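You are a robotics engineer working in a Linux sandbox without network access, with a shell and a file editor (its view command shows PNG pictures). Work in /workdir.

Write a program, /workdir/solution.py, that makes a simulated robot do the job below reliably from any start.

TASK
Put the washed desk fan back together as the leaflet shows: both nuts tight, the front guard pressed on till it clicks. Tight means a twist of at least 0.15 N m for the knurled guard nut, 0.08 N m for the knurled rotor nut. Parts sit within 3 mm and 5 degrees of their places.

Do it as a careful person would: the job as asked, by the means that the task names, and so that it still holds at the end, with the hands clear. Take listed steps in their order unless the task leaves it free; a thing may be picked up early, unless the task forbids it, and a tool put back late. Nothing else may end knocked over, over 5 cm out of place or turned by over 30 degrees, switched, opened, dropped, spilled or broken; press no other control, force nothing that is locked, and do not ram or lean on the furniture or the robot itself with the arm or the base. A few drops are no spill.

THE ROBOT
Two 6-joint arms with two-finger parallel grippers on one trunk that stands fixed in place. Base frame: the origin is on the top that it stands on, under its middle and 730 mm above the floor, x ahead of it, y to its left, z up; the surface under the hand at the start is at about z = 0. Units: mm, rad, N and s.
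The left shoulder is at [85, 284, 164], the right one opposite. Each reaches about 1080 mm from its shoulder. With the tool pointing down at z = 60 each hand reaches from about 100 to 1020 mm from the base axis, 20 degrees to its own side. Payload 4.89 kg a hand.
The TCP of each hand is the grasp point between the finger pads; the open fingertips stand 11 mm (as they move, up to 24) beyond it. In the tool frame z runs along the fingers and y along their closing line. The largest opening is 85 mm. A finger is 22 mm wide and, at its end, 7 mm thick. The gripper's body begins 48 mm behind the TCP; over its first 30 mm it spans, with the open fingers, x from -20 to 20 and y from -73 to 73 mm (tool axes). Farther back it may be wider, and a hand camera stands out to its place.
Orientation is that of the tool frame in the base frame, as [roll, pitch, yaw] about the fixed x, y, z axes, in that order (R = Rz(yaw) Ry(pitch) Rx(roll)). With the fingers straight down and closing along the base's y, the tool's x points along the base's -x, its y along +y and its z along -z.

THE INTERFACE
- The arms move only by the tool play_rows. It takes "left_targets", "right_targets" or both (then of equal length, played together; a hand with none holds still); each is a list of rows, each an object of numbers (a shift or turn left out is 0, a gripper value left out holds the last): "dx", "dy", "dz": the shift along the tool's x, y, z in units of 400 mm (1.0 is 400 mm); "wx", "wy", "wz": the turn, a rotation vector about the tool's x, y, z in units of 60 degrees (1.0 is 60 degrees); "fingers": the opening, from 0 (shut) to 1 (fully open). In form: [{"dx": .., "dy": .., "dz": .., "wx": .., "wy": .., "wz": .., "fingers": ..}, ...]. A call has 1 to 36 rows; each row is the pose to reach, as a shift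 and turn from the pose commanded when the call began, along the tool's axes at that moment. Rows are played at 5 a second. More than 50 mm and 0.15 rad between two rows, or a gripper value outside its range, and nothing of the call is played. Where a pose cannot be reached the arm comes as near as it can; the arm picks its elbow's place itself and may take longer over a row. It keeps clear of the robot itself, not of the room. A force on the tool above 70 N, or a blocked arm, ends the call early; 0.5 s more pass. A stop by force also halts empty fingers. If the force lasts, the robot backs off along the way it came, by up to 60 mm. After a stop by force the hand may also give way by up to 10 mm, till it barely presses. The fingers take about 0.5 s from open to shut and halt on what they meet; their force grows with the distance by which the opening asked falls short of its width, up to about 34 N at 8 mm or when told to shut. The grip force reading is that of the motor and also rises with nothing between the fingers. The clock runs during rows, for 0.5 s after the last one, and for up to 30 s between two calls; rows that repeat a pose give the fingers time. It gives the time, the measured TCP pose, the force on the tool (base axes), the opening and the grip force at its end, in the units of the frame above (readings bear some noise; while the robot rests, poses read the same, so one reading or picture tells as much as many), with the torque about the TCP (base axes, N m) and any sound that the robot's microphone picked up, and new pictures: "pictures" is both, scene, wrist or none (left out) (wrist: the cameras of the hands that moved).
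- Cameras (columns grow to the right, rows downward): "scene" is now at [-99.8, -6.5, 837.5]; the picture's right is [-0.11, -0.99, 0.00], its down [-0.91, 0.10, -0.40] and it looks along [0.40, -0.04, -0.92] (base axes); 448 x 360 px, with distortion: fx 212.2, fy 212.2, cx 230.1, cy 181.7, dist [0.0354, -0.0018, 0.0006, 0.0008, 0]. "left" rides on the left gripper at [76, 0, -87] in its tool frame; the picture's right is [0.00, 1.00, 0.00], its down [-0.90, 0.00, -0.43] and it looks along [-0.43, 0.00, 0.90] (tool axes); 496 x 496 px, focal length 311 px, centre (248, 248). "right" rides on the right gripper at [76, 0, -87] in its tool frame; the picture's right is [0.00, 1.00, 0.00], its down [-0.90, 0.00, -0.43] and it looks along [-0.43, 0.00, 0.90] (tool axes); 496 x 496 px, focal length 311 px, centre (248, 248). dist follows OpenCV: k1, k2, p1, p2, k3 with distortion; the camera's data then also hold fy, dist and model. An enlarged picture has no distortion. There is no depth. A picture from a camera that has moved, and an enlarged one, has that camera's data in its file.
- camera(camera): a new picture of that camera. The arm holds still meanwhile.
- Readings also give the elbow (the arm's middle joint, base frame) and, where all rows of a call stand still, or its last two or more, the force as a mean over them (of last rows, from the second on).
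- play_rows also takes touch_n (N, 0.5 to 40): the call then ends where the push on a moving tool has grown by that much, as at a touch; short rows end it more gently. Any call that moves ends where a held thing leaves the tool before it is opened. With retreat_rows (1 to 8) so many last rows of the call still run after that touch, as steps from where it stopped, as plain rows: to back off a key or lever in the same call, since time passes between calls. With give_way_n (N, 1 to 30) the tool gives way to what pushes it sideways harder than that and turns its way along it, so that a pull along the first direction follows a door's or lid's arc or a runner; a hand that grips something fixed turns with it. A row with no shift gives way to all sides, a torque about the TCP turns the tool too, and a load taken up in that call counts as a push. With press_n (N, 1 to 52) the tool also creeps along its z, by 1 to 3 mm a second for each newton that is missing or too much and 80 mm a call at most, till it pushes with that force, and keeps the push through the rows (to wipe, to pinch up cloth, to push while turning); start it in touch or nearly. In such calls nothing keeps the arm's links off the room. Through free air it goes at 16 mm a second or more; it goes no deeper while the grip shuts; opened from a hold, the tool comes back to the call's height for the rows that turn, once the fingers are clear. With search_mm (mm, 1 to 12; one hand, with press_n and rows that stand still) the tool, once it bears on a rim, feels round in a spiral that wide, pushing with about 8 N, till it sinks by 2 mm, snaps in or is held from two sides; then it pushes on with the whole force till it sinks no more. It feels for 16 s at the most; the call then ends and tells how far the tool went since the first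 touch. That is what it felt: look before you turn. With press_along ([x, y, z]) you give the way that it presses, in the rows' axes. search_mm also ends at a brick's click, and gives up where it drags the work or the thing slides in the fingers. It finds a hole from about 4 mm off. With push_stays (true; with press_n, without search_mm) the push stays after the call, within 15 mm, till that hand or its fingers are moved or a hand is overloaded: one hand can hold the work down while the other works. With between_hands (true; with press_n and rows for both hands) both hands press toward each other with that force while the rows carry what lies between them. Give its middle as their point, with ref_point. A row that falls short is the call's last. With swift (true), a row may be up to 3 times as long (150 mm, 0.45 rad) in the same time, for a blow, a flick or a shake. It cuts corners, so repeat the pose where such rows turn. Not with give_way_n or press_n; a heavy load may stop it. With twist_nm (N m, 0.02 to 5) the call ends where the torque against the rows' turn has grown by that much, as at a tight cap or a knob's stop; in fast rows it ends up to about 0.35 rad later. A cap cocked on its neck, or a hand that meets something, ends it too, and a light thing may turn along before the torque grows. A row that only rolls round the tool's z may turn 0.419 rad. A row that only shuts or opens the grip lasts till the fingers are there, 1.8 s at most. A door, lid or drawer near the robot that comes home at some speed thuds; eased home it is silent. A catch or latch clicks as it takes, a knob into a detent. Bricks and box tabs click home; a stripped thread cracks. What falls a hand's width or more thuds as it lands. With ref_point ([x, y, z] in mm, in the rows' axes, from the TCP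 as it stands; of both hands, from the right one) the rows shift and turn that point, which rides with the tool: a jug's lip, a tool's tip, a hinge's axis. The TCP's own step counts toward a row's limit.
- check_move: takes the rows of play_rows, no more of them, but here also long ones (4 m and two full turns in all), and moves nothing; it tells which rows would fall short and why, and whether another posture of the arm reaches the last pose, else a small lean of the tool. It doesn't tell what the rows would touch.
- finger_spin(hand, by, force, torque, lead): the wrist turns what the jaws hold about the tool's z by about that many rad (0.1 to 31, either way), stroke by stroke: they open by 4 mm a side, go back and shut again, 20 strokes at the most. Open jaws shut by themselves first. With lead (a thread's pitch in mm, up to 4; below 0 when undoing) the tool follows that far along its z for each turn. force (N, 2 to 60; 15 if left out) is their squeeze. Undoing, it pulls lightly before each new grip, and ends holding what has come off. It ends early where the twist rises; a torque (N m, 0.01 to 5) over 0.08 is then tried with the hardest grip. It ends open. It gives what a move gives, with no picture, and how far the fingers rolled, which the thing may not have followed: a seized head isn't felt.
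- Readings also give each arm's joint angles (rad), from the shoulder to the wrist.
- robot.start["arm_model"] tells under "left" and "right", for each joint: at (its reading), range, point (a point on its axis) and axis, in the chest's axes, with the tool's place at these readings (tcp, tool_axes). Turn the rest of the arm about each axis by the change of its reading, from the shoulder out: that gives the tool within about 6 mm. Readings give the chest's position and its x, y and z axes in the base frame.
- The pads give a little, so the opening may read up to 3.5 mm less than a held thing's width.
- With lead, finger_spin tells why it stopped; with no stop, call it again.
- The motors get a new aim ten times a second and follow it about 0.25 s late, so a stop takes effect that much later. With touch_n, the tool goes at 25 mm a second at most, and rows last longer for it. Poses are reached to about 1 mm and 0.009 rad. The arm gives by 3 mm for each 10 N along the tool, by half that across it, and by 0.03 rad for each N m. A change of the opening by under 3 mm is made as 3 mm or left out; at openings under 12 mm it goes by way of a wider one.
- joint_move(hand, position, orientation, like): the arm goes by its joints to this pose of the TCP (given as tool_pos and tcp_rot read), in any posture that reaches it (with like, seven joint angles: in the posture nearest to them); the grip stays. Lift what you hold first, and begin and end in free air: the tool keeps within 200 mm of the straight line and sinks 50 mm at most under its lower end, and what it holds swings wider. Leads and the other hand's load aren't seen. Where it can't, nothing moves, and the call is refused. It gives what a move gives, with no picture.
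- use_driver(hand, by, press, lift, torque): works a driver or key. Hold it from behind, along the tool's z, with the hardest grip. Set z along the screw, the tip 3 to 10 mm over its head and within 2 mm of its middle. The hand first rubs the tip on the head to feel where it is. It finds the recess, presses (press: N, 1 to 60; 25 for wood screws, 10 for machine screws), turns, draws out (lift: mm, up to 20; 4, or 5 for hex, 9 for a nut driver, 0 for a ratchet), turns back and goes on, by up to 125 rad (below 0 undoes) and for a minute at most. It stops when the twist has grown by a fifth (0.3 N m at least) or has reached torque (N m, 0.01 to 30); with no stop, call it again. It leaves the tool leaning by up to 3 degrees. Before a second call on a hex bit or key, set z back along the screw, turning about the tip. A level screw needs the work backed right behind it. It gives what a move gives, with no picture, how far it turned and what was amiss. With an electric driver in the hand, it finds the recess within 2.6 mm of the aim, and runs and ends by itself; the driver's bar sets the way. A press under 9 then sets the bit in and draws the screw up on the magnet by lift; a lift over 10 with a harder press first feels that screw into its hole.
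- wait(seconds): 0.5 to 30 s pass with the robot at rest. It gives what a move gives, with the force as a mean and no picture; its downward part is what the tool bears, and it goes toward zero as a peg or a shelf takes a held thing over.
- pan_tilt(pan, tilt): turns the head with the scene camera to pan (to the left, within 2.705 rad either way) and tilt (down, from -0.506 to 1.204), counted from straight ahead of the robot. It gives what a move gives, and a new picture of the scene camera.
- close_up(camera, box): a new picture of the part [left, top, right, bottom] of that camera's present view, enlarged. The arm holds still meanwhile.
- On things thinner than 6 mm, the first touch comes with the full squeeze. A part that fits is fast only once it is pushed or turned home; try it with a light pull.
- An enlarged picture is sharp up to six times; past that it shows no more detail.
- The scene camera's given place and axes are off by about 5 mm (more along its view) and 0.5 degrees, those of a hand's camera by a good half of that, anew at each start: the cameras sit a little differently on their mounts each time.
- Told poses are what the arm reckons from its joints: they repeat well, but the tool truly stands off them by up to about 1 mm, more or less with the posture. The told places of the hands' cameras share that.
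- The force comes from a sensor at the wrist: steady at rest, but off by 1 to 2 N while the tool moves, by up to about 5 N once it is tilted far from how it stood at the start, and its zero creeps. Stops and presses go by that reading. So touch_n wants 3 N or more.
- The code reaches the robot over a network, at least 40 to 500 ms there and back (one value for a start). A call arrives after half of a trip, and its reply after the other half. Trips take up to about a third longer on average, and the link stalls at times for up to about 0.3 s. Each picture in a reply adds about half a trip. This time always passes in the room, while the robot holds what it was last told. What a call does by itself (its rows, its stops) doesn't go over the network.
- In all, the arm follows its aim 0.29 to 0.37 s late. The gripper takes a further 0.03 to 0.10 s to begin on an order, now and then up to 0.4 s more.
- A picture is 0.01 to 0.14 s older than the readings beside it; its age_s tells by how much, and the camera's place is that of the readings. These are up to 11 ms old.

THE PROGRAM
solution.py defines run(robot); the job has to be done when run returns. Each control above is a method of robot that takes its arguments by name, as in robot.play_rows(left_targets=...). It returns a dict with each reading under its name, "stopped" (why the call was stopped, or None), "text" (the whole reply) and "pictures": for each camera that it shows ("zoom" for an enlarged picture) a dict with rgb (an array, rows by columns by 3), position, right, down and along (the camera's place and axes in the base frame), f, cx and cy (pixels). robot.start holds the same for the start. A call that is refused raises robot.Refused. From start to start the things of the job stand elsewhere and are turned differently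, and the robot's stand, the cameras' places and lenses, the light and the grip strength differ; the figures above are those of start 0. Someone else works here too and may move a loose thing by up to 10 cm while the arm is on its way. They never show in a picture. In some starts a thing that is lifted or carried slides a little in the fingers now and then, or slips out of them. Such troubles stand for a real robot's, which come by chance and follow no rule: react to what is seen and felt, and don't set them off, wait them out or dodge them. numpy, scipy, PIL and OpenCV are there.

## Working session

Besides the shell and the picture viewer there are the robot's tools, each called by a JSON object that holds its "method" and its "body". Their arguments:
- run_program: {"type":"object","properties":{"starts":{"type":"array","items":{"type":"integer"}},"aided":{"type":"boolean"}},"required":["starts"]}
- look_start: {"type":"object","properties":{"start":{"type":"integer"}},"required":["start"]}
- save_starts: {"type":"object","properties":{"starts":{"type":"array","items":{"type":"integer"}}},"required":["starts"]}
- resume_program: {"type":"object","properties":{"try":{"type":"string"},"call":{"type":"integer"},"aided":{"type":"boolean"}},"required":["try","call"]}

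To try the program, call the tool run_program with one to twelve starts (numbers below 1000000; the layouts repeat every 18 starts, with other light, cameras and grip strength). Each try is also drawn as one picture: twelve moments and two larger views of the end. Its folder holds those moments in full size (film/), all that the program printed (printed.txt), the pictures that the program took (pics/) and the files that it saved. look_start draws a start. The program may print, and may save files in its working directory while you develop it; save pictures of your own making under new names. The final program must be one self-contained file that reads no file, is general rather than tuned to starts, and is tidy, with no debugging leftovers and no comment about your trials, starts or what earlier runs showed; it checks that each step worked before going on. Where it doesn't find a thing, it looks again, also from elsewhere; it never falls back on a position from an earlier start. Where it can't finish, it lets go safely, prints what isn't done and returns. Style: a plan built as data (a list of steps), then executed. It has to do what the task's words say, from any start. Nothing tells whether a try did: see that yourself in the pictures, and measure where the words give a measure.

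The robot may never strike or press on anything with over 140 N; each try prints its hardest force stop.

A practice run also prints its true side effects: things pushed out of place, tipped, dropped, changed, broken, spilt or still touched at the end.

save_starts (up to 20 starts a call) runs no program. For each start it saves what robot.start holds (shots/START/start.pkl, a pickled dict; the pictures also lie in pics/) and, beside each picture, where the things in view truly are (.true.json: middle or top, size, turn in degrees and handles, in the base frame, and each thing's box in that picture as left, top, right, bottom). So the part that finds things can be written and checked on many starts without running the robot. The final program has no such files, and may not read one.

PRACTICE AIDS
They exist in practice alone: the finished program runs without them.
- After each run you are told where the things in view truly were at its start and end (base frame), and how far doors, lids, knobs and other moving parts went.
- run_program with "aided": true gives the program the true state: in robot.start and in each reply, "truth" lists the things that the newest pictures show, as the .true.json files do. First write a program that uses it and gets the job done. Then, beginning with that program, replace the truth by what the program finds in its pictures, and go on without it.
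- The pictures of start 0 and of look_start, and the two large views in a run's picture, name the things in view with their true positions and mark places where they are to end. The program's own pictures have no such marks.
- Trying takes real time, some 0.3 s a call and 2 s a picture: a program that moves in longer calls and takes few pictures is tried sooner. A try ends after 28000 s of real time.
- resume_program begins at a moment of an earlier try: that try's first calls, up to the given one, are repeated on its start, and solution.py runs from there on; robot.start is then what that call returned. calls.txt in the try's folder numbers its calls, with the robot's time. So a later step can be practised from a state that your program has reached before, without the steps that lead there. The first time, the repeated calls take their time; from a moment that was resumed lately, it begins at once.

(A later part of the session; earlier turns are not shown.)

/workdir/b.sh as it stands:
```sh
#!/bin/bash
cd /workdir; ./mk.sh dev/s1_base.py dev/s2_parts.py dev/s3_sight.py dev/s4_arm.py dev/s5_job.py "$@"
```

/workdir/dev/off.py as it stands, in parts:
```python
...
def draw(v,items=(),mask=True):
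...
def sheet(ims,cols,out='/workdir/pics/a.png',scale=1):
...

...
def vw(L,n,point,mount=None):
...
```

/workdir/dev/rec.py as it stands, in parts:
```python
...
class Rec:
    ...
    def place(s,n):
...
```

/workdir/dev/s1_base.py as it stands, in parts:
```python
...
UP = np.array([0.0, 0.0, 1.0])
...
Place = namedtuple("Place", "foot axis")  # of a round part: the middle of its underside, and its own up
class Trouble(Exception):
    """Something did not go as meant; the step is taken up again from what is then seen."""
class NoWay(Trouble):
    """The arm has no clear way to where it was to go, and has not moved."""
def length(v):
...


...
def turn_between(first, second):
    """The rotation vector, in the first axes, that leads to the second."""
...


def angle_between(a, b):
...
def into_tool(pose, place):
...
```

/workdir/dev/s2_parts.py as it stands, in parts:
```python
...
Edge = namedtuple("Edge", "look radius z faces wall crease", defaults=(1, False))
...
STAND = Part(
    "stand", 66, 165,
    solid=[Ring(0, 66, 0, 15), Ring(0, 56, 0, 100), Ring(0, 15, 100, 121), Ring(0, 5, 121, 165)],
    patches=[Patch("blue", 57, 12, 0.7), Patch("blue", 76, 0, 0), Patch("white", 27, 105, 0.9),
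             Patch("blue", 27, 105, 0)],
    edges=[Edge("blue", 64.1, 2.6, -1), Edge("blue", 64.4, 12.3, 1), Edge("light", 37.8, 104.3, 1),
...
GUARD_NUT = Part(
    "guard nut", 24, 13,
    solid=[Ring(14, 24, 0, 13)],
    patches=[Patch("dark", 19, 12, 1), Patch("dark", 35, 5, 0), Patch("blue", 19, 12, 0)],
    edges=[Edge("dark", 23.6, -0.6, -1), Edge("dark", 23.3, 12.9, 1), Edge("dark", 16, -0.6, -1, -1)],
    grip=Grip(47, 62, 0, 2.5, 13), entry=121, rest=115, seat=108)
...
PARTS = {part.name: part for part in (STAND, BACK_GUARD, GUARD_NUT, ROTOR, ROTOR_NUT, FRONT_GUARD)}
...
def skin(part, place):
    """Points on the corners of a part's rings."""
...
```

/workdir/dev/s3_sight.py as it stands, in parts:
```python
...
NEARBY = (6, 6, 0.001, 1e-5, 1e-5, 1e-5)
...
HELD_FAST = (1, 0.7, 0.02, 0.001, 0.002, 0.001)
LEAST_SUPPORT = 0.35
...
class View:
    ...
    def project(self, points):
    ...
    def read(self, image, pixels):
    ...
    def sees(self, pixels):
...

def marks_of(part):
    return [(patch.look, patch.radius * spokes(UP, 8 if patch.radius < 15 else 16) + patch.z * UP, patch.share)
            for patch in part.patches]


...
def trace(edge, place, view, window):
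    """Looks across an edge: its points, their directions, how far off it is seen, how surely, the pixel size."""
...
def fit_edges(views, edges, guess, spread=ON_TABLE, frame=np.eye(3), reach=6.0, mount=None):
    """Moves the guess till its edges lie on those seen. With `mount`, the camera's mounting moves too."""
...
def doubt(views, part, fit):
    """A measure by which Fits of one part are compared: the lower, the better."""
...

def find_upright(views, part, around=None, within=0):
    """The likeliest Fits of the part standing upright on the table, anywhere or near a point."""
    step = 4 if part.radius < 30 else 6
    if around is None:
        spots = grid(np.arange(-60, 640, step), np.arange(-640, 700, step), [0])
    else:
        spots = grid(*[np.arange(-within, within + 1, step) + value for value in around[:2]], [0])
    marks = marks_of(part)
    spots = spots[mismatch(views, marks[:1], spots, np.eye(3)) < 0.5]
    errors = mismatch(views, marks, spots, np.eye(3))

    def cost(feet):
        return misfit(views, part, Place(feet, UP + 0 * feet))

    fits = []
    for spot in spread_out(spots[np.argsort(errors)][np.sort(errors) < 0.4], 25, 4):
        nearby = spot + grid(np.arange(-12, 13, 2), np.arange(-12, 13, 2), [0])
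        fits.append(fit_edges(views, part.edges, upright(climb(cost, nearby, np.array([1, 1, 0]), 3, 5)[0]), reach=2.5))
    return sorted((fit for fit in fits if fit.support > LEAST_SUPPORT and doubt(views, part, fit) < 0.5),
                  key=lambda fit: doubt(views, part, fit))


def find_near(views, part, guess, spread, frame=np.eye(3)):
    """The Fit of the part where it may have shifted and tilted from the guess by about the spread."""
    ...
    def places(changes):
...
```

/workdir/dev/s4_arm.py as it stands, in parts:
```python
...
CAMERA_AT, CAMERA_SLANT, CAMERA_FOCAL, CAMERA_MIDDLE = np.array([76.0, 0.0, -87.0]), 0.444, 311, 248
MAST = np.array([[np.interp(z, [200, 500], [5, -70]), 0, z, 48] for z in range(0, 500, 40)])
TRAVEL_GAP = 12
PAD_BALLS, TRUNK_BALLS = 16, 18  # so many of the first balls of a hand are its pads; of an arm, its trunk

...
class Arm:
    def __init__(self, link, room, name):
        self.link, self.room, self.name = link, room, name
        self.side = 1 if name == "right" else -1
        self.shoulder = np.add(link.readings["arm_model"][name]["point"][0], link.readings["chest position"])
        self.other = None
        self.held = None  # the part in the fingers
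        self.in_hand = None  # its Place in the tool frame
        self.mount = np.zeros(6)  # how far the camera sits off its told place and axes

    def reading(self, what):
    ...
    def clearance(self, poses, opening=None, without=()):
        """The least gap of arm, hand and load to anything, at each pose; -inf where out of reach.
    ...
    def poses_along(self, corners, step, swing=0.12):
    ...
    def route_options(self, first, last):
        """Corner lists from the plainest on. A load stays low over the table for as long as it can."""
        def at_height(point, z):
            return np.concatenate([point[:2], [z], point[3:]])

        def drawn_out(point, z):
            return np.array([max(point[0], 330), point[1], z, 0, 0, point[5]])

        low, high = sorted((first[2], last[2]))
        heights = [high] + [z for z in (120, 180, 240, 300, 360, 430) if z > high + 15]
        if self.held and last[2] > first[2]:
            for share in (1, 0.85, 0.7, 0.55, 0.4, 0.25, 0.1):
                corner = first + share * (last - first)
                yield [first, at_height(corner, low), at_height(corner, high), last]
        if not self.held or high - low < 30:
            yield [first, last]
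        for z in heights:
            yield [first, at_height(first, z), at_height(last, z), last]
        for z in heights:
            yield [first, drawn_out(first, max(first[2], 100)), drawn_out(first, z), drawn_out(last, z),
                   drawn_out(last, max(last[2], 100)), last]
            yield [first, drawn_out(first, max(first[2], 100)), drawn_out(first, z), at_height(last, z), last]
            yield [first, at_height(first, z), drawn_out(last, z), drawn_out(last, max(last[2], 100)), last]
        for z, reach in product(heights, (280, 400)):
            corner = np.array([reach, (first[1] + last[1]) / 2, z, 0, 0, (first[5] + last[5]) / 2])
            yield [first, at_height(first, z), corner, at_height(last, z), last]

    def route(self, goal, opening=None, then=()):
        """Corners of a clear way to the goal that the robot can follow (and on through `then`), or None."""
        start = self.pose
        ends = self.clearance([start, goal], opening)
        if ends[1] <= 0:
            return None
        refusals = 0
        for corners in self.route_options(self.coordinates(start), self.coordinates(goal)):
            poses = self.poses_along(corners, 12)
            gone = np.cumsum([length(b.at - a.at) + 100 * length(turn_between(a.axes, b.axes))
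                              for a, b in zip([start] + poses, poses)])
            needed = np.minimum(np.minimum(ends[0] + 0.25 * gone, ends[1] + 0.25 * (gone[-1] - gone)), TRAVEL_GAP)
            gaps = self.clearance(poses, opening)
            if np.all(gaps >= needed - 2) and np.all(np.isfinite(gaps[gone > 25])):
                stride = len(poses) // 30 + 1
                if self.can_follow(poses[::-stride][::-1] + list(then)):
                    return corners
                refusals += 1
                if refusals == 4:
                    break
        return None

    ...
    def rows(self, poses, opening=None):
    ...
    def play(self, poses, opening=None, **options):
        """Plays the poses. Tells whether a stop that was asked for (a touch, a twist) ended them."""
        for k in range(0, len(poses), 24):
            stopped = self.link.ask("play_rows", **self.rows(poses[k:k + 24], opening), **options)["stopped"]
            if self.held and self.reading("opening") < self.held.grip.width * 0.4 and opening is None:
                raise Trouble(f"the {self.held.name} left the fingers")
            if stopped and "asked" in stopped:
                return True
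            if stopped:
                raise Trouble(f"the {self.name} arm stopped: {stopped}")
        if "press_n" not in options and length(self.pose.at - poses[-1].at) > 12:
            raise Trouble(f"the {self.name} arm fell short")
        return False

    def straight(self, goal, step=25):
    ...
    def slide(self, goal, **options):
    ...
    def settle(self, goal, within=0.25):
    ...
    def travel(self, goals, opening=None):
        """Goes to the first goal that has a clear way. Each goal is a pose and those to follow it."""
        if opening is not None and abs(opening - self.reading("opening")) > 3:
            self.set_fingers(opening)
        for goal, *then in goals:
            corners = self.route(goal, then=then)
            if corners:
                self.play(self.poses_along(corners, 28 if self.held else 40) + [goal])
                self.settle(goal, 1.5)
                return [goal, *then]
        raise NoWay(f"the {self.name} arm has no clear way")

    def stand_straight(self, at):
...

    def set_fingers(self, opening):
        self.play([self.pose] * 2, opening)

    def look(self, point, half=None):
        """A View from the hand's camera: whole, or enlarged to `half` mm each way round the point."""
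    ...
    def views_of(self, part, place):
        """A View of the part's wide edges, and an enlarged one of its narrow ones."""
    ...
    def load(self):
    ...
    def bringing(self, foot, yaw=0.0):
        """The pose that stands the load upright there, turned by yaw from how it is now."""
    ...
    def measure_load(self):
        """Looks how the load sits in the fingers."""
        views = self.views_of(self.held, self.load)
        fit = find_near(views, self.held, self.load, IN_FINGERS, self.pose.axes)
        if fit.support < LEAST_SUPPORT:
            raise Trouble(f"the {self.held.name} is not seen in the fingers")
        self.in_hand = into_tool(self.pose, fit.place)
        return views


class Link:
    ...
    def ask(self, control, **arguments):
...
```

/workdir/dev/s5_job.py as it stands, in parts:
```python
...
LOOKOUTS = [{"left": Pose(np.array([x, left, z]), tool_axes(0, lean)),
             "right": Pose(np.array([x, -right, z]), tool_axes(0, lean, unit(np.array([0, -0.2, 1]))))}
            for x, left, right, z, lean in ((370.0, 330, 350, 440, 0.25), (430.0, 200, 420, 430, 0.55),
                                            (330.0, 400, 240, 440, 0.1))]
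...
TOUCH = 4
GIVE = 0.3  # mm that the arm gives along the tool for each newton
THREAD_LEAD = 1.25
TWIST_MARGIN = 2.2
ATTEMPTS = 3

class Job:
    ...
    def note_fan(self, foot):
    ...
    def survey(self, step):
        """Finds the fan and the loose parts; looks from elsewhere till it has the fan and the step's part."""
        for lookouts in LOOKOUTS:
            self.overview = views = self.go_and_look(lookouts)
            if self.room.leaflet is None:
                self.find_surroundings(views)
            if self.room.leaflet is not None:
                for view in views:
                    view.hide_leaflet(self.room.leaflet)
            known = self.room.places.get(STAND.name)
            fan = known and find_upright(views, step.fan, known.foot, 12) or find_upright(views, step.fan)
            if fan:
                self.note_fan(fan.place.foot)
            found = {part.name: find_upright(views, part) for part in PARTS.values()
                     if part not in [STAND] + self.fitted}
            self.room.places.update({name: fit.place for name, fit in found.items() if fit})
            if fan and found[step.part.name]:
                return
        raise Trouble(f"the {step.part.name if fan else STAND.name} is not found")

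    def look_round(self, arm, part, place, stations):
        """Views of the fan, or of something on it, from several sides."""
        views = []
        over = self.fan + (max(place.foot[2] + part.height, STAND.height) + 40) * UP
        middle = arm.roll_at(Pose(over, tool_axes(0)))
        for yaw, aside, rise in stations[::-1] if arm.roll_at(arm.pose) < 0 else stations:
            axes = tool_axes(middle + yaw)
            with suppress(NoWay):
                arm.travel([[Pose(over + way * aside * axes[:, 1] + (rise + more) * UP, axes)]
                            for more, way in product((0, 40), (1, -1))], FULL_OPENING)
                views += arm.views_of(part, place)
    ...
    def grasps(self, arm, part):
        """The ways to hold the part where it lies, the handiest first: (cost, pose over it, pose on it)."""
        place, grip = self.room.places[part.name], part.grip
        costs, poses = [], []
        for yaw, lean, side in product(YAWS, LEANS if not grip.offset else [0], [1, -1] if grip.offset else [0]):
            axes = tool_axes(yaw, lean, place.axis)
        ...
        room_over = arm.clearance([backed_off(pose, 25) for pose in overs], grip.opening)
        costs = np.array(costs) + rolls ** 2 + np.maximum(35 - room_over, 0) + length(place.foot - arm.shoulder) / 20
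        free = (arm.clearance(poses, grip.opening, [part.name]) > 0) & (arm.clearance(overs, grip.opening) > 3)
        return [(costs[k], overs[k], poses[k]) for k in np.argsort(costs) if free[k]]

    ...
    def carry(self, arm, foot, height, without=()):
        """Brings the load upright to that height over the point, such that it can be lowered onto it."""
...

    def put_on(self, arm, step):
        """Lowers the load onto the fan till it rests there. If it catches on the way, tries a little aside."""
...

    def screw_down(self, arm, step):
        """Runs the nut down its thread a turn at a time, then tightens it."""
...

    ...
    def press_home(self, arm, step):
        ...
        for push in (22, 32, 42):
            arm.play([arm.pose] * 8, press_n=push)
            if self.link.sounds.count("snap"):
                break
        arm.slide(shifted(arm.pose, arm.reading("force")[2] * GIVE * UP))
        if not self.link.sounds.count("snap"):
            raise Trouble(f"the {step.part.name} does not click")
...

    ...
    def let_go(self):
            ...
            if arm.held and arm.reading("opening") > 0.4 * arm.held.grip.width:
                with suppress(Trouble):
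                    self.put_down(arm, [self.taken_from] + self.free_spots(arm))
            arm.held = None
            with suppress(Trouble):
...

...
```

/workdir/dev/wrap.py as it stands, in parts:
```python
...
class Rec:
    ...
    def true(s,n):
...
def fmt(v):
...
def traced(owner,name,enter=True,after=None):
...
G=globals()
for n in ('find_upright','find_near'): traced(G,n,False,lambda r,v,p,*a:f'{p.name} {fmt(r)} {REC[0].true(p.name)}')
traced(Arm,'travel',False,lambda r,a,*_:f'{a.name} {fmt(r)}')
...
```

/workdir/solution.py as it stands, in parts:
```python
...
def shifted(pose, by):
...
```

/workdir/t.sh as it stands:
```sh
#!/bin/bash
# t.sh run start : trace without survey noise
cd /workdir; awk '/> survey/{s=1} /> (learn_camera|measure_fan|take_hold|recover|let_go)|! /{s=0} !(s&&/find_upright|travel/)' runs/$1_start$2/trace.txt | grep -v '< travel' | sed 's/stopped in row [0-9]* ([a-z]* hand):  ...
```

View /workdir/pics/a.png

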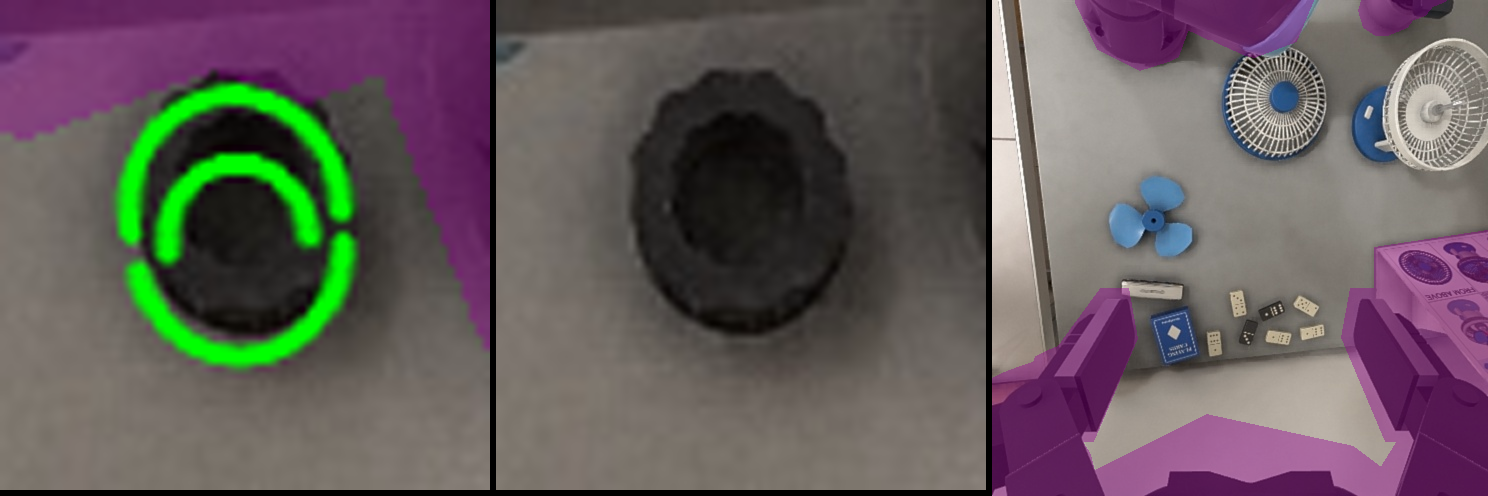

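```bash
cd /workdir && python3 - <<'E'
def sub(f,a,b,n=1):
    s=open(f).read(); assert s.count(a)>=1,(f,a); open(f,'w').write(s.replace(a,b,n))
S='dev/s4_arm.py'
sub(S,"[5, -70]), 0, z, 48]","[12, -70]), 0, z, 50]")
sub(S,"TRAVEL_GAP = 12\n","TRAVEL_GAPS = (12, 5)  # the gap kept on the way; the narrower one only where there is no other way\n")
sub(S,"for share in (1, 0.85, 0.7, 0.55, 0.4, 0.25, 0.1):","for share in (1, 0.85, 0.7, 0.55, 0.4, 0.25, 0.1, 0, -0.1, -0.25):")
sub(S,"def route(self, goal, opening=None, then=()):","def route(self, gap, goal, *then):")
sub(S,"ends = self.clearance([start, goal], opening)","ends = self.clearance([start, goal])")
sub(S,"(gone[-1] - gone)), TRAVEL_GAP)\n            gaps = self.clearance(poses, opening)","(gone[-1] - gone)), gap)\n            gaps = self.clearance(poses)")
sub(S,'''        for k in range(0, len(poses), 24):
            stopped = self.link.ask("play_rows", **self.rows(poses[k:k + 24], opening), **options)["stopped"]
''','''        for batch in (poses[k:k + 24] for k in range(0, len(poses), 24)):
            stopped = self.link.ask("play_rows", **self.rows(batch, opening), **options)["stopped"]
''')
sub(S,'''        if "press_n" not in options and length(self.pose.at - poses[-1].at) > 12:
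            raise Trouble(f"the {self.name} arm fell short")
''','''            if "press_n" not in options and length(self.pose.at - batch[-1].at) > 10:
                raise Trouble(f"the {self.name} arm fell short")
''')
sub(S,'''        for goal, *then in goals:
            corners = self.route(goal, then=then)
            if corners:
                self.play(self.poses_along(corners, 28 if self.held else 40) + [goal])
                self.settle(goal, 1.5)
                return [goal, *then]
        raise NoWay(f"the {self.name} arm has no clear way")
''','''        for some, gap in product((goals[:6], goals[6:]), TRAVEL_GAPS):
            for way in some:
                if corners := self.route(gap, *way):
                    self.trail = [self.pose] + self.poses_along(corners, 28 if self.held else 38)
                    self.play(self.trail[1:] + way[:1])
                    self.settle(way[0], 1.5)
                    return way
        raise NoWay(f"the {self.name} arm has no clear way")

    def back_out(self):
        """Goes back along its last route, from the nearest point of it."""
        nearest = np.argmin([length(pose.at - self.pose.at) + 100 * length(turn_between(pose.axes, self.pose.axes))
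                             for pose in self.trail])
        way, self.trail = self.trail[nearest::-1], self.trail[:1]
        self.play(self.straight(way[0]) + way, touch_n=2 * TOUCH)
''')
sub(S,'''        self.mount = np.zeros(6)  # how far''','''        self.trail = [self.pose]  # its last route
        self.mount = np.zeros(6)  # how far''')
sub(S,'''            raise Trouble(f"the {self.held.name} is not seen in the fingers")
''','''            raise Trouble(f"the {self.held.name} is not seen in the fingers")
        if length(fit.place.foot - self.load.foot) < 2.2 and angle_between(fit.place.axis, self.load.axis) < 0.04:
            # It has not slid, so its known depth in the fingers is truer than what one camera can tell.
            fit = fit_edges(views, self.held.edges, self.load, HELD_FAST, self.pose.axes, 2.5)
''')
sub(S,'''        self.in_hand = into_tool(self.pose, fit.place)
        return views
''','''        self.in_hand = into_tool(self.pose, fit.place)
''')
sub(S,"PAD_BALLS, TRUNK","TOUCH = 4  # N\nPAD_BALLS, TRUNK")
S='dev/s3_sight.py'
sub(S,'''    return sorted((fit for fit in fits if fit.support > LEAST_SUPPORT and doubt(views, part, fit) < 0.5),
                  key=lambda fit: doubt(views, part, fit))
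''','''    return sorted(fits, key=lambda fit: doubt(views, part, fit))
''')
S='dev/s2_parts.py'
sub(S,'''Edge("dark", 23.3, 12.9, 1), Edge("dark", 16, -0.6, -1, -1)],''','''Edge("dark", 23.3, 12.9, 1), Edge("dark", 16, -0.6, -1, -1),
           Edge("any", 14.7, 13, 1, -1, crease=True)],''')
E
cat > dev/t38.py <<'E'
exec(open('/workdir/dev/off.py').read())
import re
def mounts(d):
    tr=open(d+'/trace.txt').read()
    m=[np.array([float(x) for x in s.split()])*[1,1,1,1e-3,1e-3,1e-3] for s in re.findall(r'mount \[([^\]]*)\]',tr)]
    return dict(zip(re.findall(r'> learn_camera (\w+)',tr),m))
if __name__=='__main__':
  ims=[]
  for d in sorted(glob.glob('runs/028*'))[:12]:
    L=load(d); M=mounts(d); tr=open(d+'/trace.txt').read()
    for n,foot in re.findall(r'\[(\d+) t\d+\] +< find_near guard nut \[([^\]]*)\]',tr)[::4]:
        n=int(n); foot=np.array([float(x) for x in foot.split()]); x=L[n-1]; v=vw(L,n,foot,M[x[2]['camera']])
        f=fit_edges([v],GUARD_NUT.edges[:3],Place(foot,UP),NEARBY,reach=2.5)
        s=''
        for e in GUARD_NUT.edges:
            P,A,o,su,px=trace(e,f.place,v,1.5); s+=f' | {np.median(o):5.2f} {np.std(o):4.2f} {su.mean():.2f}' if len(o) else ' | -'
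        print(d[-2:],n,foot,s)
        if len(ims)<6 and d[-1] in '47': ims.append(draw(v,[(GUARD_NUT.edges,f.place)]))
  sheet(ims,3)
E
python3 dev/t38.py
```

```text
44 114 [184.8 459.3   0. ]  | - |  0.03 0.51 0.97 | -0.41 0.54 0.82 |  0.05 0.50 0.93
44 129 [339.4 340.    0. ]  |  0.06 0.17 0.96 |  0.03 0.53 0.97 | -0.05 0.54 0.48 | -0.25 0.43 0.74
44 140 [291.2 113.7 126.9]  |  0.05 0.35 0.97 |  0.10 0.53 0.97 | -0.06 0.37 0.73 | -0.08 0.42 0.86
44 182 [289.8 115.1 108.8]  |  0.04 0.29 0.97 | -0.21 0.58 0.89 |  0.05 0.75 0.46 |  0.86 0.34 0.99
45 134 [180.3 293.6   0. ]  |  0.05 0.12 0.96 |  0.10 0.44 0.98 | -0.16 0.53 0.51 | -0.05 0.42 0.75
45 173 [240.3 279.9  34.5]  |  0.08 0.14 0.99 | -0.04 0.34 0.98 | -0.20 0.40 0.73 | -0.17 0.30 0.86
45 188 [359.1  12.9 187.4]  | -0.01 0.19 0.98 | -0.08 0.43 0.99 |  0.05 0.38 0.87 | -0.13 0.48 0.74
45 203 [358.5  13.6 114.6]  |  0.01 0.26 0.97 |  0.01 0.48 0.97 | -0.27 0.80 0.73 | -0.08 0.67 0.70
47 113 [178.4 435.2   0. ]  | - |  0.05 0.47 0.98 | -0.41 0.65 0.52 |  0.03 0.46 0.85
47 148 [292.2 278.3  -0. ]  |  0.06 0.23 0.96 |  0.07 0.53 0.98 | -0.05 0.69 0.26 | -0.21 0.43 0.76
47 162 [256.1  64.4 187.3]  | -0.02 0.12 0.99 | -0.01 0.47 0.99 |  0.13 0.42 0.85 | -0.05 0.40 0.82
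47 177 [257.9  64.2 115.5]  |  0.04 0.27 0.97 |  0.08 0.53 0.95 | -0.23 0.73 0.68 | -0.06 0.43 0.75
48 115 [267.5 391.3  -0. ]  |  0.01 0.10 0.97 |  0.06 0.39 0.98 | -0.11 0.57 0.55 | -0.16 0.29 0.93
48 169 [270.1 384.9   0. ]  | -0.00 0.20 0.96 | -0.07 0.48 0.98 | -0.01 0.57 0.40 | -0.15 0.39 0.78
50 117 [244.1 432.8  -0. ]  |  0.05 0.13 0.99 |  0.21 0.53 0.96 | -0.16 0.74 0.46 | -0.13 0.63 0.73
50 128 [339.9 379.7  34.8]  | -0.01 0.12 0.99 |  0.19 0.49 0.97 |  0.05 0.47 0.96 | -0.25 0.43 0.90
50 146 [288.7 104.6 187.3]  | -0.01 0.13 0.99 |  0.05 0.44 0.99 |  0.04 0.35 0.86 | -0.15 0.38 0.89
51 124 [198.6 328.9   0. ]  | -0.01 0.14 0.98 | -0.03 0.47 0.97 |  0.01 0.41 0.55 | -0.03 0.43 0.69
51 163 [301.4 198.8   0. ]  |  0.05 0.19 0.96 |  0.06 0.51 0.98 | -0.06 0.56 0.51 | -0.24 0.37 0.82
51 174 [380.   -7.9 186.9]  | -0.06 0.15 0.99 | -0.05 0.44 0.98 |  0.09 0.42 0.83 | -0.07 0.38 0.90
52 113 [220.9 346.3   0. ]  |  0.05 0.19 0.97 |  0.01 0.52 0.97 | -0.05 0.66 0.37 | -0.21 0.43 0.68
52 127 [327.7  10.4 187.7]  |  0.02 0.18 0.98 |  0.09 0.43 0.99 | -0.00 0.42 0.86 | -0.20 0.40 0.71
54 117 [119.2 276.6   0. ]  | - |  0.02 0.50 0.98 | -0.44 0.61 0.68 | -0.03 0.51 0.93
54 128 [159.8 139.9  33.1]  | - |  0.15 0.48 0.99 |  0.05 0.43 0.97 | -0.31 0.59 0.97
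54 144 [326.   63.2 187.1]  | -0.02 0.13 0.99 | -0.01 0.43 0.99 |  0.04 0.39 0.84 | -0.15 0.37 0.88
55 146 [197.5 497.1  -0. ]  | - | -0.02 0.51 0.98 | -0.42 0.58 0.77 | -0.07 0.33 0.95
55 161 [341.  400.3   0. ]  | -0.02 0.17 0.96 |  0.05 0.51 0.98 | -0.01 0.68 0.33 | -0.21 0.38 0.77
55 172 [260.5 126.8 126.9]  |  0.05 0.15 0.98 |  0.16 0.50 0.92 |  0.06 0.45 0.72 | -0.07 0.52 0.86
```

View /workdir/pics/a.png

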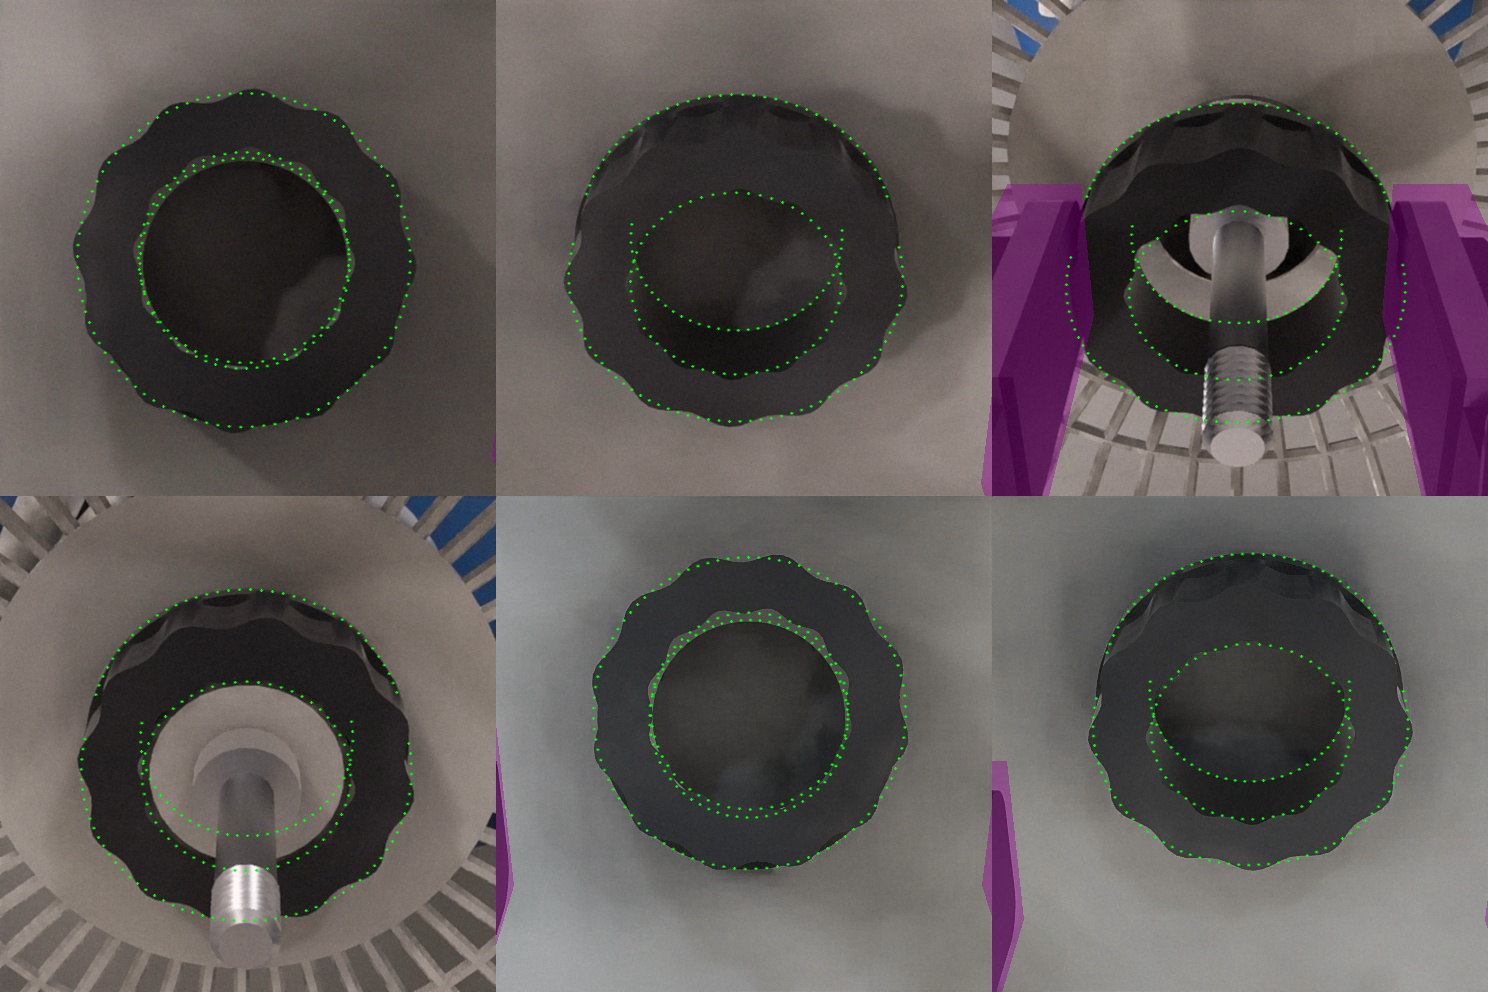

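```bash
cd /workdir && python3 - <<'E'
def sub(f,a,b,n=1):
    s=open(f).read(); assert s.count(a)>=1,(f,a); open(f,'w').write(s.replace(a,b,n))
sub('dev/s2_parts.py','Edge("any", 14.7, 13','Edge("any", 14.85, 13')
S='dev/s5_job.py'
sub(S,"TOUCH = 4\n","")
sub(S,'''            known = self.room.places.get(STAND.name)
            fan = known and find_upright(views, step.fan, known.foot, 12) or find_upright(views, step.fan)
            if fan:
                self.note_fan(fan.place.foot)
            found = {part.name: find_upright(views, part) for part in PARTS.values()
                     if part not in [STAND] + self.fitted}
            self.room.places.update({name: fit.place for name, fit in found.items() if fit})
            if fan and found[step.part.name]:
                return
        raise Trouble(f"the {step.part.name if fan else STAND.name} is not found")
''','''            known = self.room.places.get(STAND.name)
            fan = (known and self.confirm(step.fan, find_upright(views, step.fan, known.foot, 12))
                   or self.confirm(step.fan, find_upright(views, step.fan)))
            if fan:
                self.note_fan(fan.foot)
            found = {part.name: self.confirm(part, find_upright(views, part))
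                     for part in PARTS.values() if part not in [STAND] + self.fitted}
            self.room.places.update({name: place for name, place in found.items() if place})
            if fan and found[step.part.name]:
                return
        raise Trouble(f"the {step.part.name if fan else STAND.name} is not found")

    def confirm(self, part, fits):
        """The Place of the first of these Fits that enlarged pictures bear out, or None."""
        for place, _ in fits:
            views = [view for arm, whole in zip(self.arms, self.overview) if whole.shows(part, place)
                     for view in arm.views_of(part, place)]
            if views and is_sure(views, part, fit := find_near(views, part, place, NEARBY)):
                return fit.place
        return None
''')
sub(S,'''        costs = np.array(costs) + rolls ** 2 + np.maximum(35 - room_over, 0) + length(place.foot - arm.shoulder) / 20
''','''        costs = (np.array(costs) + rolls ** 2 + np.maximum(35 - room_over, 0) + length(place.foot - arm.shoulder) / 20
                 + max(arm.side * place.foot[1] - 130, 0) * 2)
''')
sub(S,'''        if fit.support < LEAST_SUPPORT:
            fit = find_upright([arm.look(before.foot)], part, before.foot, 130)
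        if not fit:
            raise Trouble(f"the {part.name} is no longer where it was")
''','''        if fit.support < LEAST_SUPPORT:
            fit = next(iter(find_upright([arm.look(before.foot)], part, before.foot, 130)), fit)
        if fit.support < LEAST_SUPPORT:
            raise Trouble(f"the {part.name} is no longer where it was")
''')
s=open(S).read()
a=s.index('    def put_on('); b=s.index('    def screw_down(')
s=s[:a]+'''    def rests_on_fan(self, part, place):
        foot = place.foot - self.fan
        return part.seat - 2 < foot[2] < part.rest + 1.5 and length(foot[:2]) < 4 and place.axis[2] > np.cos(0.07)

    def put_on(self, arm, step):
        """Lowers the load onto the fan till it rests there. Where it catches, presses lightly, then feels round."""
        part = step.part
        top = max(other.seat + other.height for other in [STAND] + self.fitted)
        self.carry(arm, self.fan + part.rest * UP, top + 22, without=[other.name for other in [STAND] + self.fitted])
        for _ in range(3):
            arm.measure_load()
            if arm.load.foot[2] > part.entry + 12:
                arm.slide(arm.bringing(self.fan + arm.load.foot[2] * UP))
                arm.slide(arm.bringing(self.fan + (part.entry + 6) * UP), touch_n=TOUCH)
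                arm.measure_load()
            arm.settle(arm.bringing(self.fan + (part.entry + 4) * UP))
            for help_it in ({}, {"press_n": 9}, {"press_n": 9, "search_mm": 4}):
                if help_it:
                    arm.press(**help_it)
                arm.play(arm.straight(shifted(arm.pose, (part.rest - 3 - arm.load.foot[2]) * UP), 2), touch_n=TOUCH)
                arm.measure_load()
                if self.rests_on_fan(part, arm.load):
                    return
            if arm.slide(shifted(arm.pose, (part.entry + 8 - arm.load.foot[2]) * UP), touch_n=TOUCH):
                break
        raise Trouble(f"the {part.name} does not go on")

'''+s[b:]
s=s.replace('''            arm.play([arm.pose] * 8, press_n=push)
            if self.link.sounds.count("snap"):
                break
        arm.slide(shifted(arm.pose, arm.reading("force")[2] * GIVE * UP))
''','''            arm.press(press_n=push)
            if self.link.sounds.count("snap"):
                break
''')
s=s.replace('''GIVE = 0.3  # mm that the arm gives along the tool for each newton
''','')
s=s.replace('''            with suppress(Trouble):
                arm.travel([[lookouts[arm.name]] for lookouts in LOOKOUTS])
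''','''            for _ in range(2):
                with suppress(Trouble):
                    arm.travel([[lookouts[arm.name]] for lookouts in LOOKOUTS])
                    break
                with suppress(Trouble):
                    arm.back_out()
''')
s=s.replace("ATTEMPTS = 3","ATTEMPTS = 5")
open(S,'w').write(s)
S='dev/s4_arm.py'
sub(S,"TOUCH = 4  # N\n","TOUCH = 4  # N\nGIVE = 0.3  # mm that the arm gives along the tool for each newton\n")
sub(S,'''    def set_fingers(''','''    def press(self, **how):
        """Presses down, then eases off."""
        self.play([self.pose] * 8, **how)
        self.slide(shifted(self.pose, max(self.reading("force")[2], 0) * GIVE * UP))

    def set_fingers(''')
S='dev/s3_sight.py'
sub(S,'''

def marks_of(''','''
    def shows(self, part, place):
        return self.sees(self.project(skin(part, place))).mean() > 0.3


def marks_of(''')
sub(S,'''def find_upright(''','''def is_sure(views, part, fit):
    return fit.support > LEAST_SUPPORT and doubt(views, part, fit) < 0.3


def find_upright(''')
S='dev/wrap.py'
sub(S,"for n in ('find_upright','find_near'): traced(G,n,False,lambda r,v,p,*a:f'{p.name} {fmt(r)} {REC[0].true(p.name)}')",
"traced(G,'find_near',False,lambda r,v,p,*a:f'{p.name} {fmt(r)} d{doubt(v,p,r):.2f} {REC[0].true(p.name)}')\ntraced(Arm,'press'); traced(Arm,'back_out')")
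E
sed -i 's/!(s&&\/find_upright|travel\/)/!(s\&\&\/find_near|travel\/)/' t.sh; cat t.sh; ./b.sh dev/wrap.py && python3 -m pyflakes solution.py | head
```

```text
#!/bin/bash
# t.sh run start : trace without survey noise
cd /workdir; awk '/> survey/{s=1} /> (learn_camera|measure_fan|take_hold|recover|let_go)|! /{s=0} !(s&&/find_near|travel/)' runs/$1_start$2/trace.txt | grep -v '< travel' | sed 's/stopped in row [0-9]* ([a-z]* hand): the force on the tool changed by as much/TOUCH/' | cut -c1-${3:-170}
python3.13: No module named pyflakes
```

{"method": "run_program", "body": {"starts": [44,45,46,48,49,50,52,53], "aided": true}}

```text
start 44: the program ran to its end; ended at 935 s after 479 calls; force stops 0; side effects: none; picture: runs/030_start44/film.png
truly, at the start (base frame, mm): desk fan stand middle [292.0, 114.0, 83.0], turned -67.0 degrees; white back guard middle [265.0, 300.0, 20.0], turned -90.0 degrees; fan rotor middle [213.0, -330.0, 13.0], turned 24.0 degrees; knurled rotor nut middle [330.0, 425.0, 10.0], turned -122.0 degrees; blue front guard middle [202.0, -99.0, 30.0], turned -98.0 degrees; leaflet middle [512.0, 326.0, 133.0], turned -88.0 degrees; domino middle [545.0, -30.0, 4.0], turned -122.0 degrees; domino middle [600.0, -15.0, 4.0], turned -82.0 degrees; domino middle [605.0, -85.0, 4.0], turned -104.0 degrees; domino middle [550.0, -100.0, 4.0], turned -69.0 degrees; domino middle [590.0, -145.0, 4.0], turned -20.0 degrees; domino middle [530.0, -165.0, 4.0], turned 10.0 degrees; nail brush middle [545.0, 605.0, 17.0], turned -10.0 degrees; domino middle [605.0, -210.0, 4.0], turned 5.0 degrees; pack of cards middle [580.0, -280.0, 10.0], turned -78.0 degrees; harmonica middle [490.0, -315.0, 11.0], turned -98.0 degrees
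truly, at the end (base frame, mm): desk fan stand middle [287.0, 117.0, 83.0], turned -67.0 degrees; white back guard middle [288.0, 117.0, 125.0], turned -151.0 degrees; fan rotor middle [288.0, 124.0, 140.0], turned 85.0 degrees; knurled guard nut middle [287.0, 117.0, 114.0], turned 92.0 degrees; knurled rotor nut middle [287.0, 117.0, 163.0], turned 179.0 degrees; blue front guard middle [288.0, 117.0, 168.0], turned -83.0 degrees; leaflet middle [512.0, 326.0, 133.0], turned -88.0 degrees; stand fan plug middle [649.0, -590.0, 190.0], turned -90.0 degrees; harmonica middle [490.0, -315.0, 11.0], turned -98.0 degrees
back guard: the back guard is not seen in the fingers
The fan is together.
sim time 935.3 calls 479

start 45: the program ran to its end; ended at 1000 s after 410 calls; force stops 0; side effects: none; picture: runs/030_start45/film.png
truly, at the start (base frame, mm): desk fan stand middle [359.0, 13.0, 83.0], turned -104.0 degrees; white back guard middle [341.0, 199.0, 20.0], turned -89.0 degrees; fan rotor middle [426.0, -425.0, 13.0], turned -80.0 degrees; knurled guard nut middle [181.0, 294.0, 7.0], turned -95.0 degrees; knurled rotor nut middle [383.0, 398.0, 10.0], turned 125.0 degrees; blue front guard middle [428.0, -197.0, 30.0], turned -103.0 degrees; leaflet middle [625.0, 197.0, 133.0], turned -88.0 degrees; domino middle [630.0, -265.0, 4.0], turned 10.0 degrees; domino middle [650.0, -200.0, 4.0], turned -69.0 degrees; domino middle [645.0, -130.0, 4.0], turned -122.0 degrees; domino middle [690.0, -245.0, 4.0], turned -20.0 degrees; domino middle [705.0, -185.0, 4.0], turned -104.0 degrees; domino middle [700.0, -115.0, 4.0], turned -82.0 degrees; domino middle [705.0, -310.0, 4.0], turned 5.0 degrees; harmonica middle [590.0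, -415.0, 11.0], turned -98.0 degrees; pack of cards middle [680.0, -380.0, 10.0], turned -78.0 degrees
truly, at the end (base frame, mm): desk fan stand middle [354.0, 17.0, 83.0], turned -104.0 degrees; white back guard middle [354.0, 16.0, 125.0], turned -120.0 degrees; fan rotor middle [360.0, 15.0, 140.0], turned -20.0 degrees; knurled guard nut middle [354.0, 17.0, 114.0], turned -135.0 degrees; knurled rotor nut middle [354.0, 17.0, 163.0], turned 65.0 degrees; blue front guard middle [354.0, 16.0, 168.0], turned -73.0 degrees
The fan is together.
sim time 1000.0 calls 410

start 46: the program ran to its end; ended at 1096 s after 523 calls; force stops 0; side effects: none; picture: runs/030_start46/film.png
truly, at the start (base frame, mm): desk fan stand middle [208.0, 6.0, 83.0], turned -20.0 degrees; white back guard middle [288.0, 207.0, 20.0], turned -88.0 degrees; fan rotor middle [373.0, -414.0, 13.0], turned -79.0 degrees; knurled rotor nut middle [332.0, 353.0, 10.0], turned 40.0 degrees; blue front guard middle [184.0, -204.0, 30.0], turned -94.0 degrees; leaflet middle [511.0, 231.0, 133.0], turned -84.0 degrees; domino middle [530.0, -265.0, 4.0], turned 10.0 degrees; domino middle [550.0, -200.0, 4.0], turned -69.0 degrees; domino middle [590.0, -245.0, 4.0], turned -20.0 degrees; harmonica middle [490.0, -415.0, 11.0], turned -98.0 degrees; domino middle [605.0, -310.0, 4.0], turned 5.0 degrees; pack of cards middle [580.0, -380.0, 10.0], turned -78.0 degrees; domino middle [605.0, -185.0, 4.0], turned -104.0 degrees; domino middle [545.0, -130.0, 4.0], turned -122.0 degrees; succulent middle [575.0, -500.0, 53.0], turned -90.0 degrees; domino middle [600.0, -115.0, 4.0], turned -82.0 degrees
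truly, at the end (base frame, mm): desk fan stand middle [205.0, 9.0, 83.0], turned -22.0 degrees; white back guard middle [205.0, 10.0, 125.0], turned -137.0 degrees; fan rotor middle [212.0, 8.0, 140.0], turned -6.0 degrees; knurled guard nut middle [205.0, 9.0, 114.0], turned 137.0 degrees; knurled rotor nut middle [205.0, 9.0, 163.0], turned -31.0 degrees; blue front guard middle [205.0, 10.0, 168.0], turned -46.0 degrees; leaflet middle [511.0, 231.0, 133.0], turned -84.0 degrees
guard nut: the guard nut left the fingers
front guard: the front guard left the fingers
front guard: the front guard left the fingers
The fan is together.
sim time 1095.9 calls 523

start 48: the program ran to its end; ended at 657 s after 667 calls; force stops 0; side effects: none; picture: runs/030_start48/film.png
truly, at the start (base frame, mm): desk fan stand middle [355.0, 61.0, 83.0], turned -106.0 degrees; white back guard middle [257.0, 256.0, 20.0], turned -91.0 degrees; fan rotor middle [290.0, -368.0, 13.0], turned 136.0 degrees; knurled guard nut middle [268.0, 391.0, 7.0], turned -62.0 degrees; knurled rotor nut middle [378.0, 419.0, 10.0], turned -68.0 degrees; blue front guard middle [300.0, -139.0, 30.0], turned -85.0 degrees; leaflet middle [566.0, 242.0, 133.0], turned -89.0 degrees; domino middle [600.0, -150.0, 4.0], turned -69.0 degrees; domino middle [595.0, -80.0, 4.0], turned -122.0 degrees; domino middle [580.0, -215.0, 4.0], turned 10.0 degrees; domino middle [655.0, -135.0, 4.0], turned -104.0 degrees; domino middle [640.0, -195.0, 4.0], turned -20.0 degrees; domino middle [650.0, -65.0, 4.0], turned -82.0 degrees; domino middle [655.0, -260.0, 4.0], turned 5.0 degrees; pack of cards middle [630.0, -330.0, 10.0], turned -78.0 degrees; harmonica middle [540.0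, -365.0, 11.0], turned -98.0 degrees
truly, at the end (base frame, mm): desk fan stand middle [355.0, 61.0, 83.0], turned -106.0 degrees; white back guard middle [355.0, 61.0, 125.0], turned -138.0 degrees; fan rotor middle [290.0, -368.0, 13.0], turned 136.0 degrees; knurled guard nut middle [268.0, 391.0, 7.0], turned -62.0 degrees; knurled rotor nut middle [378.0, 419.0, 10.0], turned -68.0 degrees; blue front guard middle [300.0, -139.0, 30.0], turned -85.0 degrees; leaflet middle [566.0, 242.0, 133.0], turned -89.0 degrees
back guard: the back guard left the fingers
back guard: the back guard is not seen in the fingers
guard nut: the stand is not found
guard nut: the stand is not found
guard nut: the stand is not found
guard nut: the stand is not found
guard nut: the stand is not found
Not done: guard nut, rotor, rotor nut, front guard
sim time 657.0 calls 667

start 49: the program ran to its end; ended at 1180 s after 443 calls; force stops 0; side effects: none; picture: runs/030_start49/film.png
truly, at the start (base frame, mm): desk fan stand middle [315.0, 52.0, 83.0], turned -79.0 degrees; white back guard middle [234.0, 263.0, 20.0], turned -94.0 degrees; fan rotor middle [314.0, -345.0, 13.0], turned -113.0 degrees; knurled guard nut middle [302.0, 404.0, 7.0], turned 165.0 degrees; knurled rotor nut middle [392.0, 419.0, 10.0], turned -78.0 degrees; blue front guard middle [279.0, -136.0, 30.0], turned -1.0 degrees; leaflet middle [529.0, 274.0, 133.0], turned -90.0 degrees; domino middle [640.0, -195.0, 4.0], turned -20.0 degrees; domino middle [655.0, -135.0, 4.0], turned -104.0 degrees; domino middle [600.0, -150.0, 4.0], turned -69.0 degrees; domino middle [580.0, -215.0, 4.0], turned 10.0 degrees; domino middle [655.0, -260.0, 4.0], turned 5.0 degrees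; domino middle [595.0, -80.0, 4.0], turned -122.0 degrees; domino middle [650.0, -65.0, 4.0], turned -82.0 degrees; pack of cards middle [630.0, -330.0, 10.0], turned -78.0 degrees; harmonica middle [540.0, -365.0, 11.0], turned -98.0 degrees
truly, at the end (base frame, mm): desk fan stand middle [310.0, 57.0, 83.0], turned -79.0 degrees; white back guard middle [310.0, 57.0, 125.0], turned -122.0 degrees; fan rotor middle [314.0, 52.0, 140.0], turned -52.0 degrees; knurled guard nut middle [310.0, 57.0, 114.0], turned 77.0 degrees; knurled rotor nut middle [310.0, 57.0, 163.0], turned -156.0 degrees; blue front guard middle [310.0, 57.0, 168.0], turned 28.0 degrees; leaflet middle [529.0, 274.0, 133.0], turned -90.0 degrees
back guard: the back guard left the fingers
The fan is together.
sim time 1179.5 calls 443

start 50: the program ran to its end; ended at 1262 s after 683 calls; force stops 0; side effects: none; picture: runs/030_start50/film.png
truly, at the start (base frame, mm): desk fan stand middle [290.0, 103.0, 83.0], turned -84.0 degrees; white back guard middle [233.0, 303.0, 20.0], turned -89.0 degrees; fan rotor middle [245.0, -348.0, 13.0], turned -3.0 degrees; knurled guard nut middle [245.0, 432.0, 7.0], turned 8.0 degrees; knurled rotor nut middle [329.0, 477.0, 10.0], turned -122.0 degrees; blue front guard middle [184.0, -108.0, 30.0], turned -72.0 degrees; domino middle [545.0, -30.0, 4.0], turned -122.0 degrees; domino middle [600.0, -15.0, 4.0], turned -82.0 degrees; domino middle [550.0, -100.0, 4.0], turned -69.0 degrees; domino middle [605.0, -85.0, 4.0], turned -104.0 degrees; domino middle [590.0, -145.0, 4.0], turned -20.0 degrees; domino middle [530.0, -165.0, 4.0], turned 10.0 degrees; domino middle [605.0, -210.0, 4.0], turned 5.0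 degrees; nail brush middle [545.0, 605.0, 17.0], turned -10.0 degrees; pack of cards middle [580.0, -280.0, 10.0], turned -78.0 degrees; leaflet middle [504.0, 285.0, 133.0], turned -94.0 degrees
truly, at the end (base frame, mm): desk fan stand middle [286.0, 107.0, 83.0], turned -82.0 degrees; white back guard middle [286.0, 106.0, 125.0], turned -154.0 degrees; fan rotor middle [287.0, 113.0, 140.0], turned 85.0 degrees; knurled guard nut middle [286.0, 107.0, 114.0], turned -41.0 degrees; knurled rotor nut middle [286.0, 107.0, 163.0], turned 165.0 degrees; blue front guard middle [286.0, 106.0, 168.0], turned -60.0 degrees; leaflet middle [504.0, 285.0, 133.0], turned -94.0 degrees; stand fan plug middle [649.0, -590.0, 190.0], turned -90.0 degrees; harmonica middle [490.0, -315.0, 11.0], turned -98.0 degrees
guard nut: the guard nut is no longer where it was
rotor: the rotor left the fingers
rotor: the rotor does not go on
The fan is together.
sim time 1262.2 calls 683

start 52: the program ran to its end; ended at 990 s after 403 calls; force stops 0; side effects: none; picture: runs/030_start52/film.png
truly, at the start (base frame, mm): desk fan stand middle [328.0, 10.0, 83.0], turned 81.0 degrees; white back guard middle [343.0, 206.0, 20.0], turned -88.0 degrees; fan rotor middle [423.0, -383.0, 13.0], turned 73.0 degrees; knurled guard nut middle [222.0, 347.0, 7.0], turned -118.0 degrees; knurled rotor nut middle [440.0, 351.0, 10.0], turned -82.0 degrees; blue front guard middle [317.0, -182.0, 30.0], turned -83.0 degrees; leaflet middle [601.0, 184.0, 133.0], turned -98.0 degrees; domino middle [630.0, -265.0, 4.0], turned 10.0 degrees; domino middle [650.0, -200.0, 4.0], turned -69.0 degrees; domino middle [645.0, -130.0, 4.0], turned -122.0 degrees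; domino middle [690.0, -245.0, 4.0], turned -20.0 degrees; domino middle [705.0, -185.0, 4.0], turned -104.0 degrees; harmonica middle [590.0, -415.0, 11.0], turned -98.0 degrees; domino middle [700.0, -115.0, 4.0], turned -82.0 degrees; domino middle [705.0, -310.0, 4.0], turned 5.0 degrees; pack of cards middle [680.0, -380.0, 10.0], turned -78.0 degrees
truly, at the end (base frame, mm): desk fan stand middle [326.0, 14.0, 83.0], turned 81.0 degrees; white back guard middle [326.0, 13.0, 125.0], turned -119.0 degrees; fan rotor middle [321.0, 18.0, 140.0], turned 133.0 degrees; knurled guard nut middle [326.0, 14.0, 114.0], turned -176.0 degrees; knurled rotor nut middle [326.0, 14.0, 163.0], turned -145.0 degrees; blue front guard middle [326.0, 13.0, 168.0], turned -53.0 degrees; leaflet middle [601.0, 184.0, 133.0], turned -98.0 degrees
The fan is together.
sim time 990.2 calls 403

start 53: the program ran to its end; ended at 1011 s after 460 calls; force stops 0; side effects: none; picture: runs/030_start53/film.png
truly, at the start (base frame, mm): desk fan stand middle [368.0, -11.0, 83.0], turned 144.0 degrees; white back guard middle [360.0, 199.0, 20.0], turned -82.0 degrees; fan rotor middle [442.0, -453.0, 13.0], turned -55.0 degrees; knurled guard nut middle [255.0, 343.0, 7.0], turned -66.0 degrees; knurled rotor nut middle [417.0, 358.0, 10.0], turned -48.0 degrees; blue front guard middle [440.0, -236.0, 30.0], turned 86.0 degrees; harmonica middle [590.0, -415.0, 11.0], turned -98.0 degrees; domino middle [630.0, -265.0, 4.0], turned 10.0 degrees; pack of cards middle [680.0, -380.0, 10.0], turned -78.0 degrees; domino middle [650.0, -200.0, 4.0], turned -69.0 degrees; leaflet middle [613.0, 140.0, 133.0], turned -90.0 degrees; domino middle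 [705.0, -310.0, 4.0], turned 5.0 degrees; domino middle [690.0, -245.0, 4.0], turned -20.0 degrees; succulent middle [675.0, -500.0, 53.0], turned -90.0 degrees; domino middle [705.0, -185.0, 4.0], turned -104.0 degrees; domino middle [645.0, -130.0, 4.0], turned -122.0 degrees
truly, at the end (base frame, mm): desk fan stand middle [363.0, -8.0, 83.0], turned 144.0 degrees; white back guard middle [364.0, -8.0, 125.0], turned -113.0 degrees; fan rotor middle [370.0, -7.0, 140.0], turned 5.0 degrees; knurled guard nut middle [363.0, -8.0, 114.0], turned -114.0 degrees; knurled rotor nut middle [363.0, -8.0, 163.0], turned -108.0 degrees; blue front guard middle [364.0, -8.0, 168.0], turned 116.0 degrees
The fan is together.
sim time 1010.7 calls 460
```

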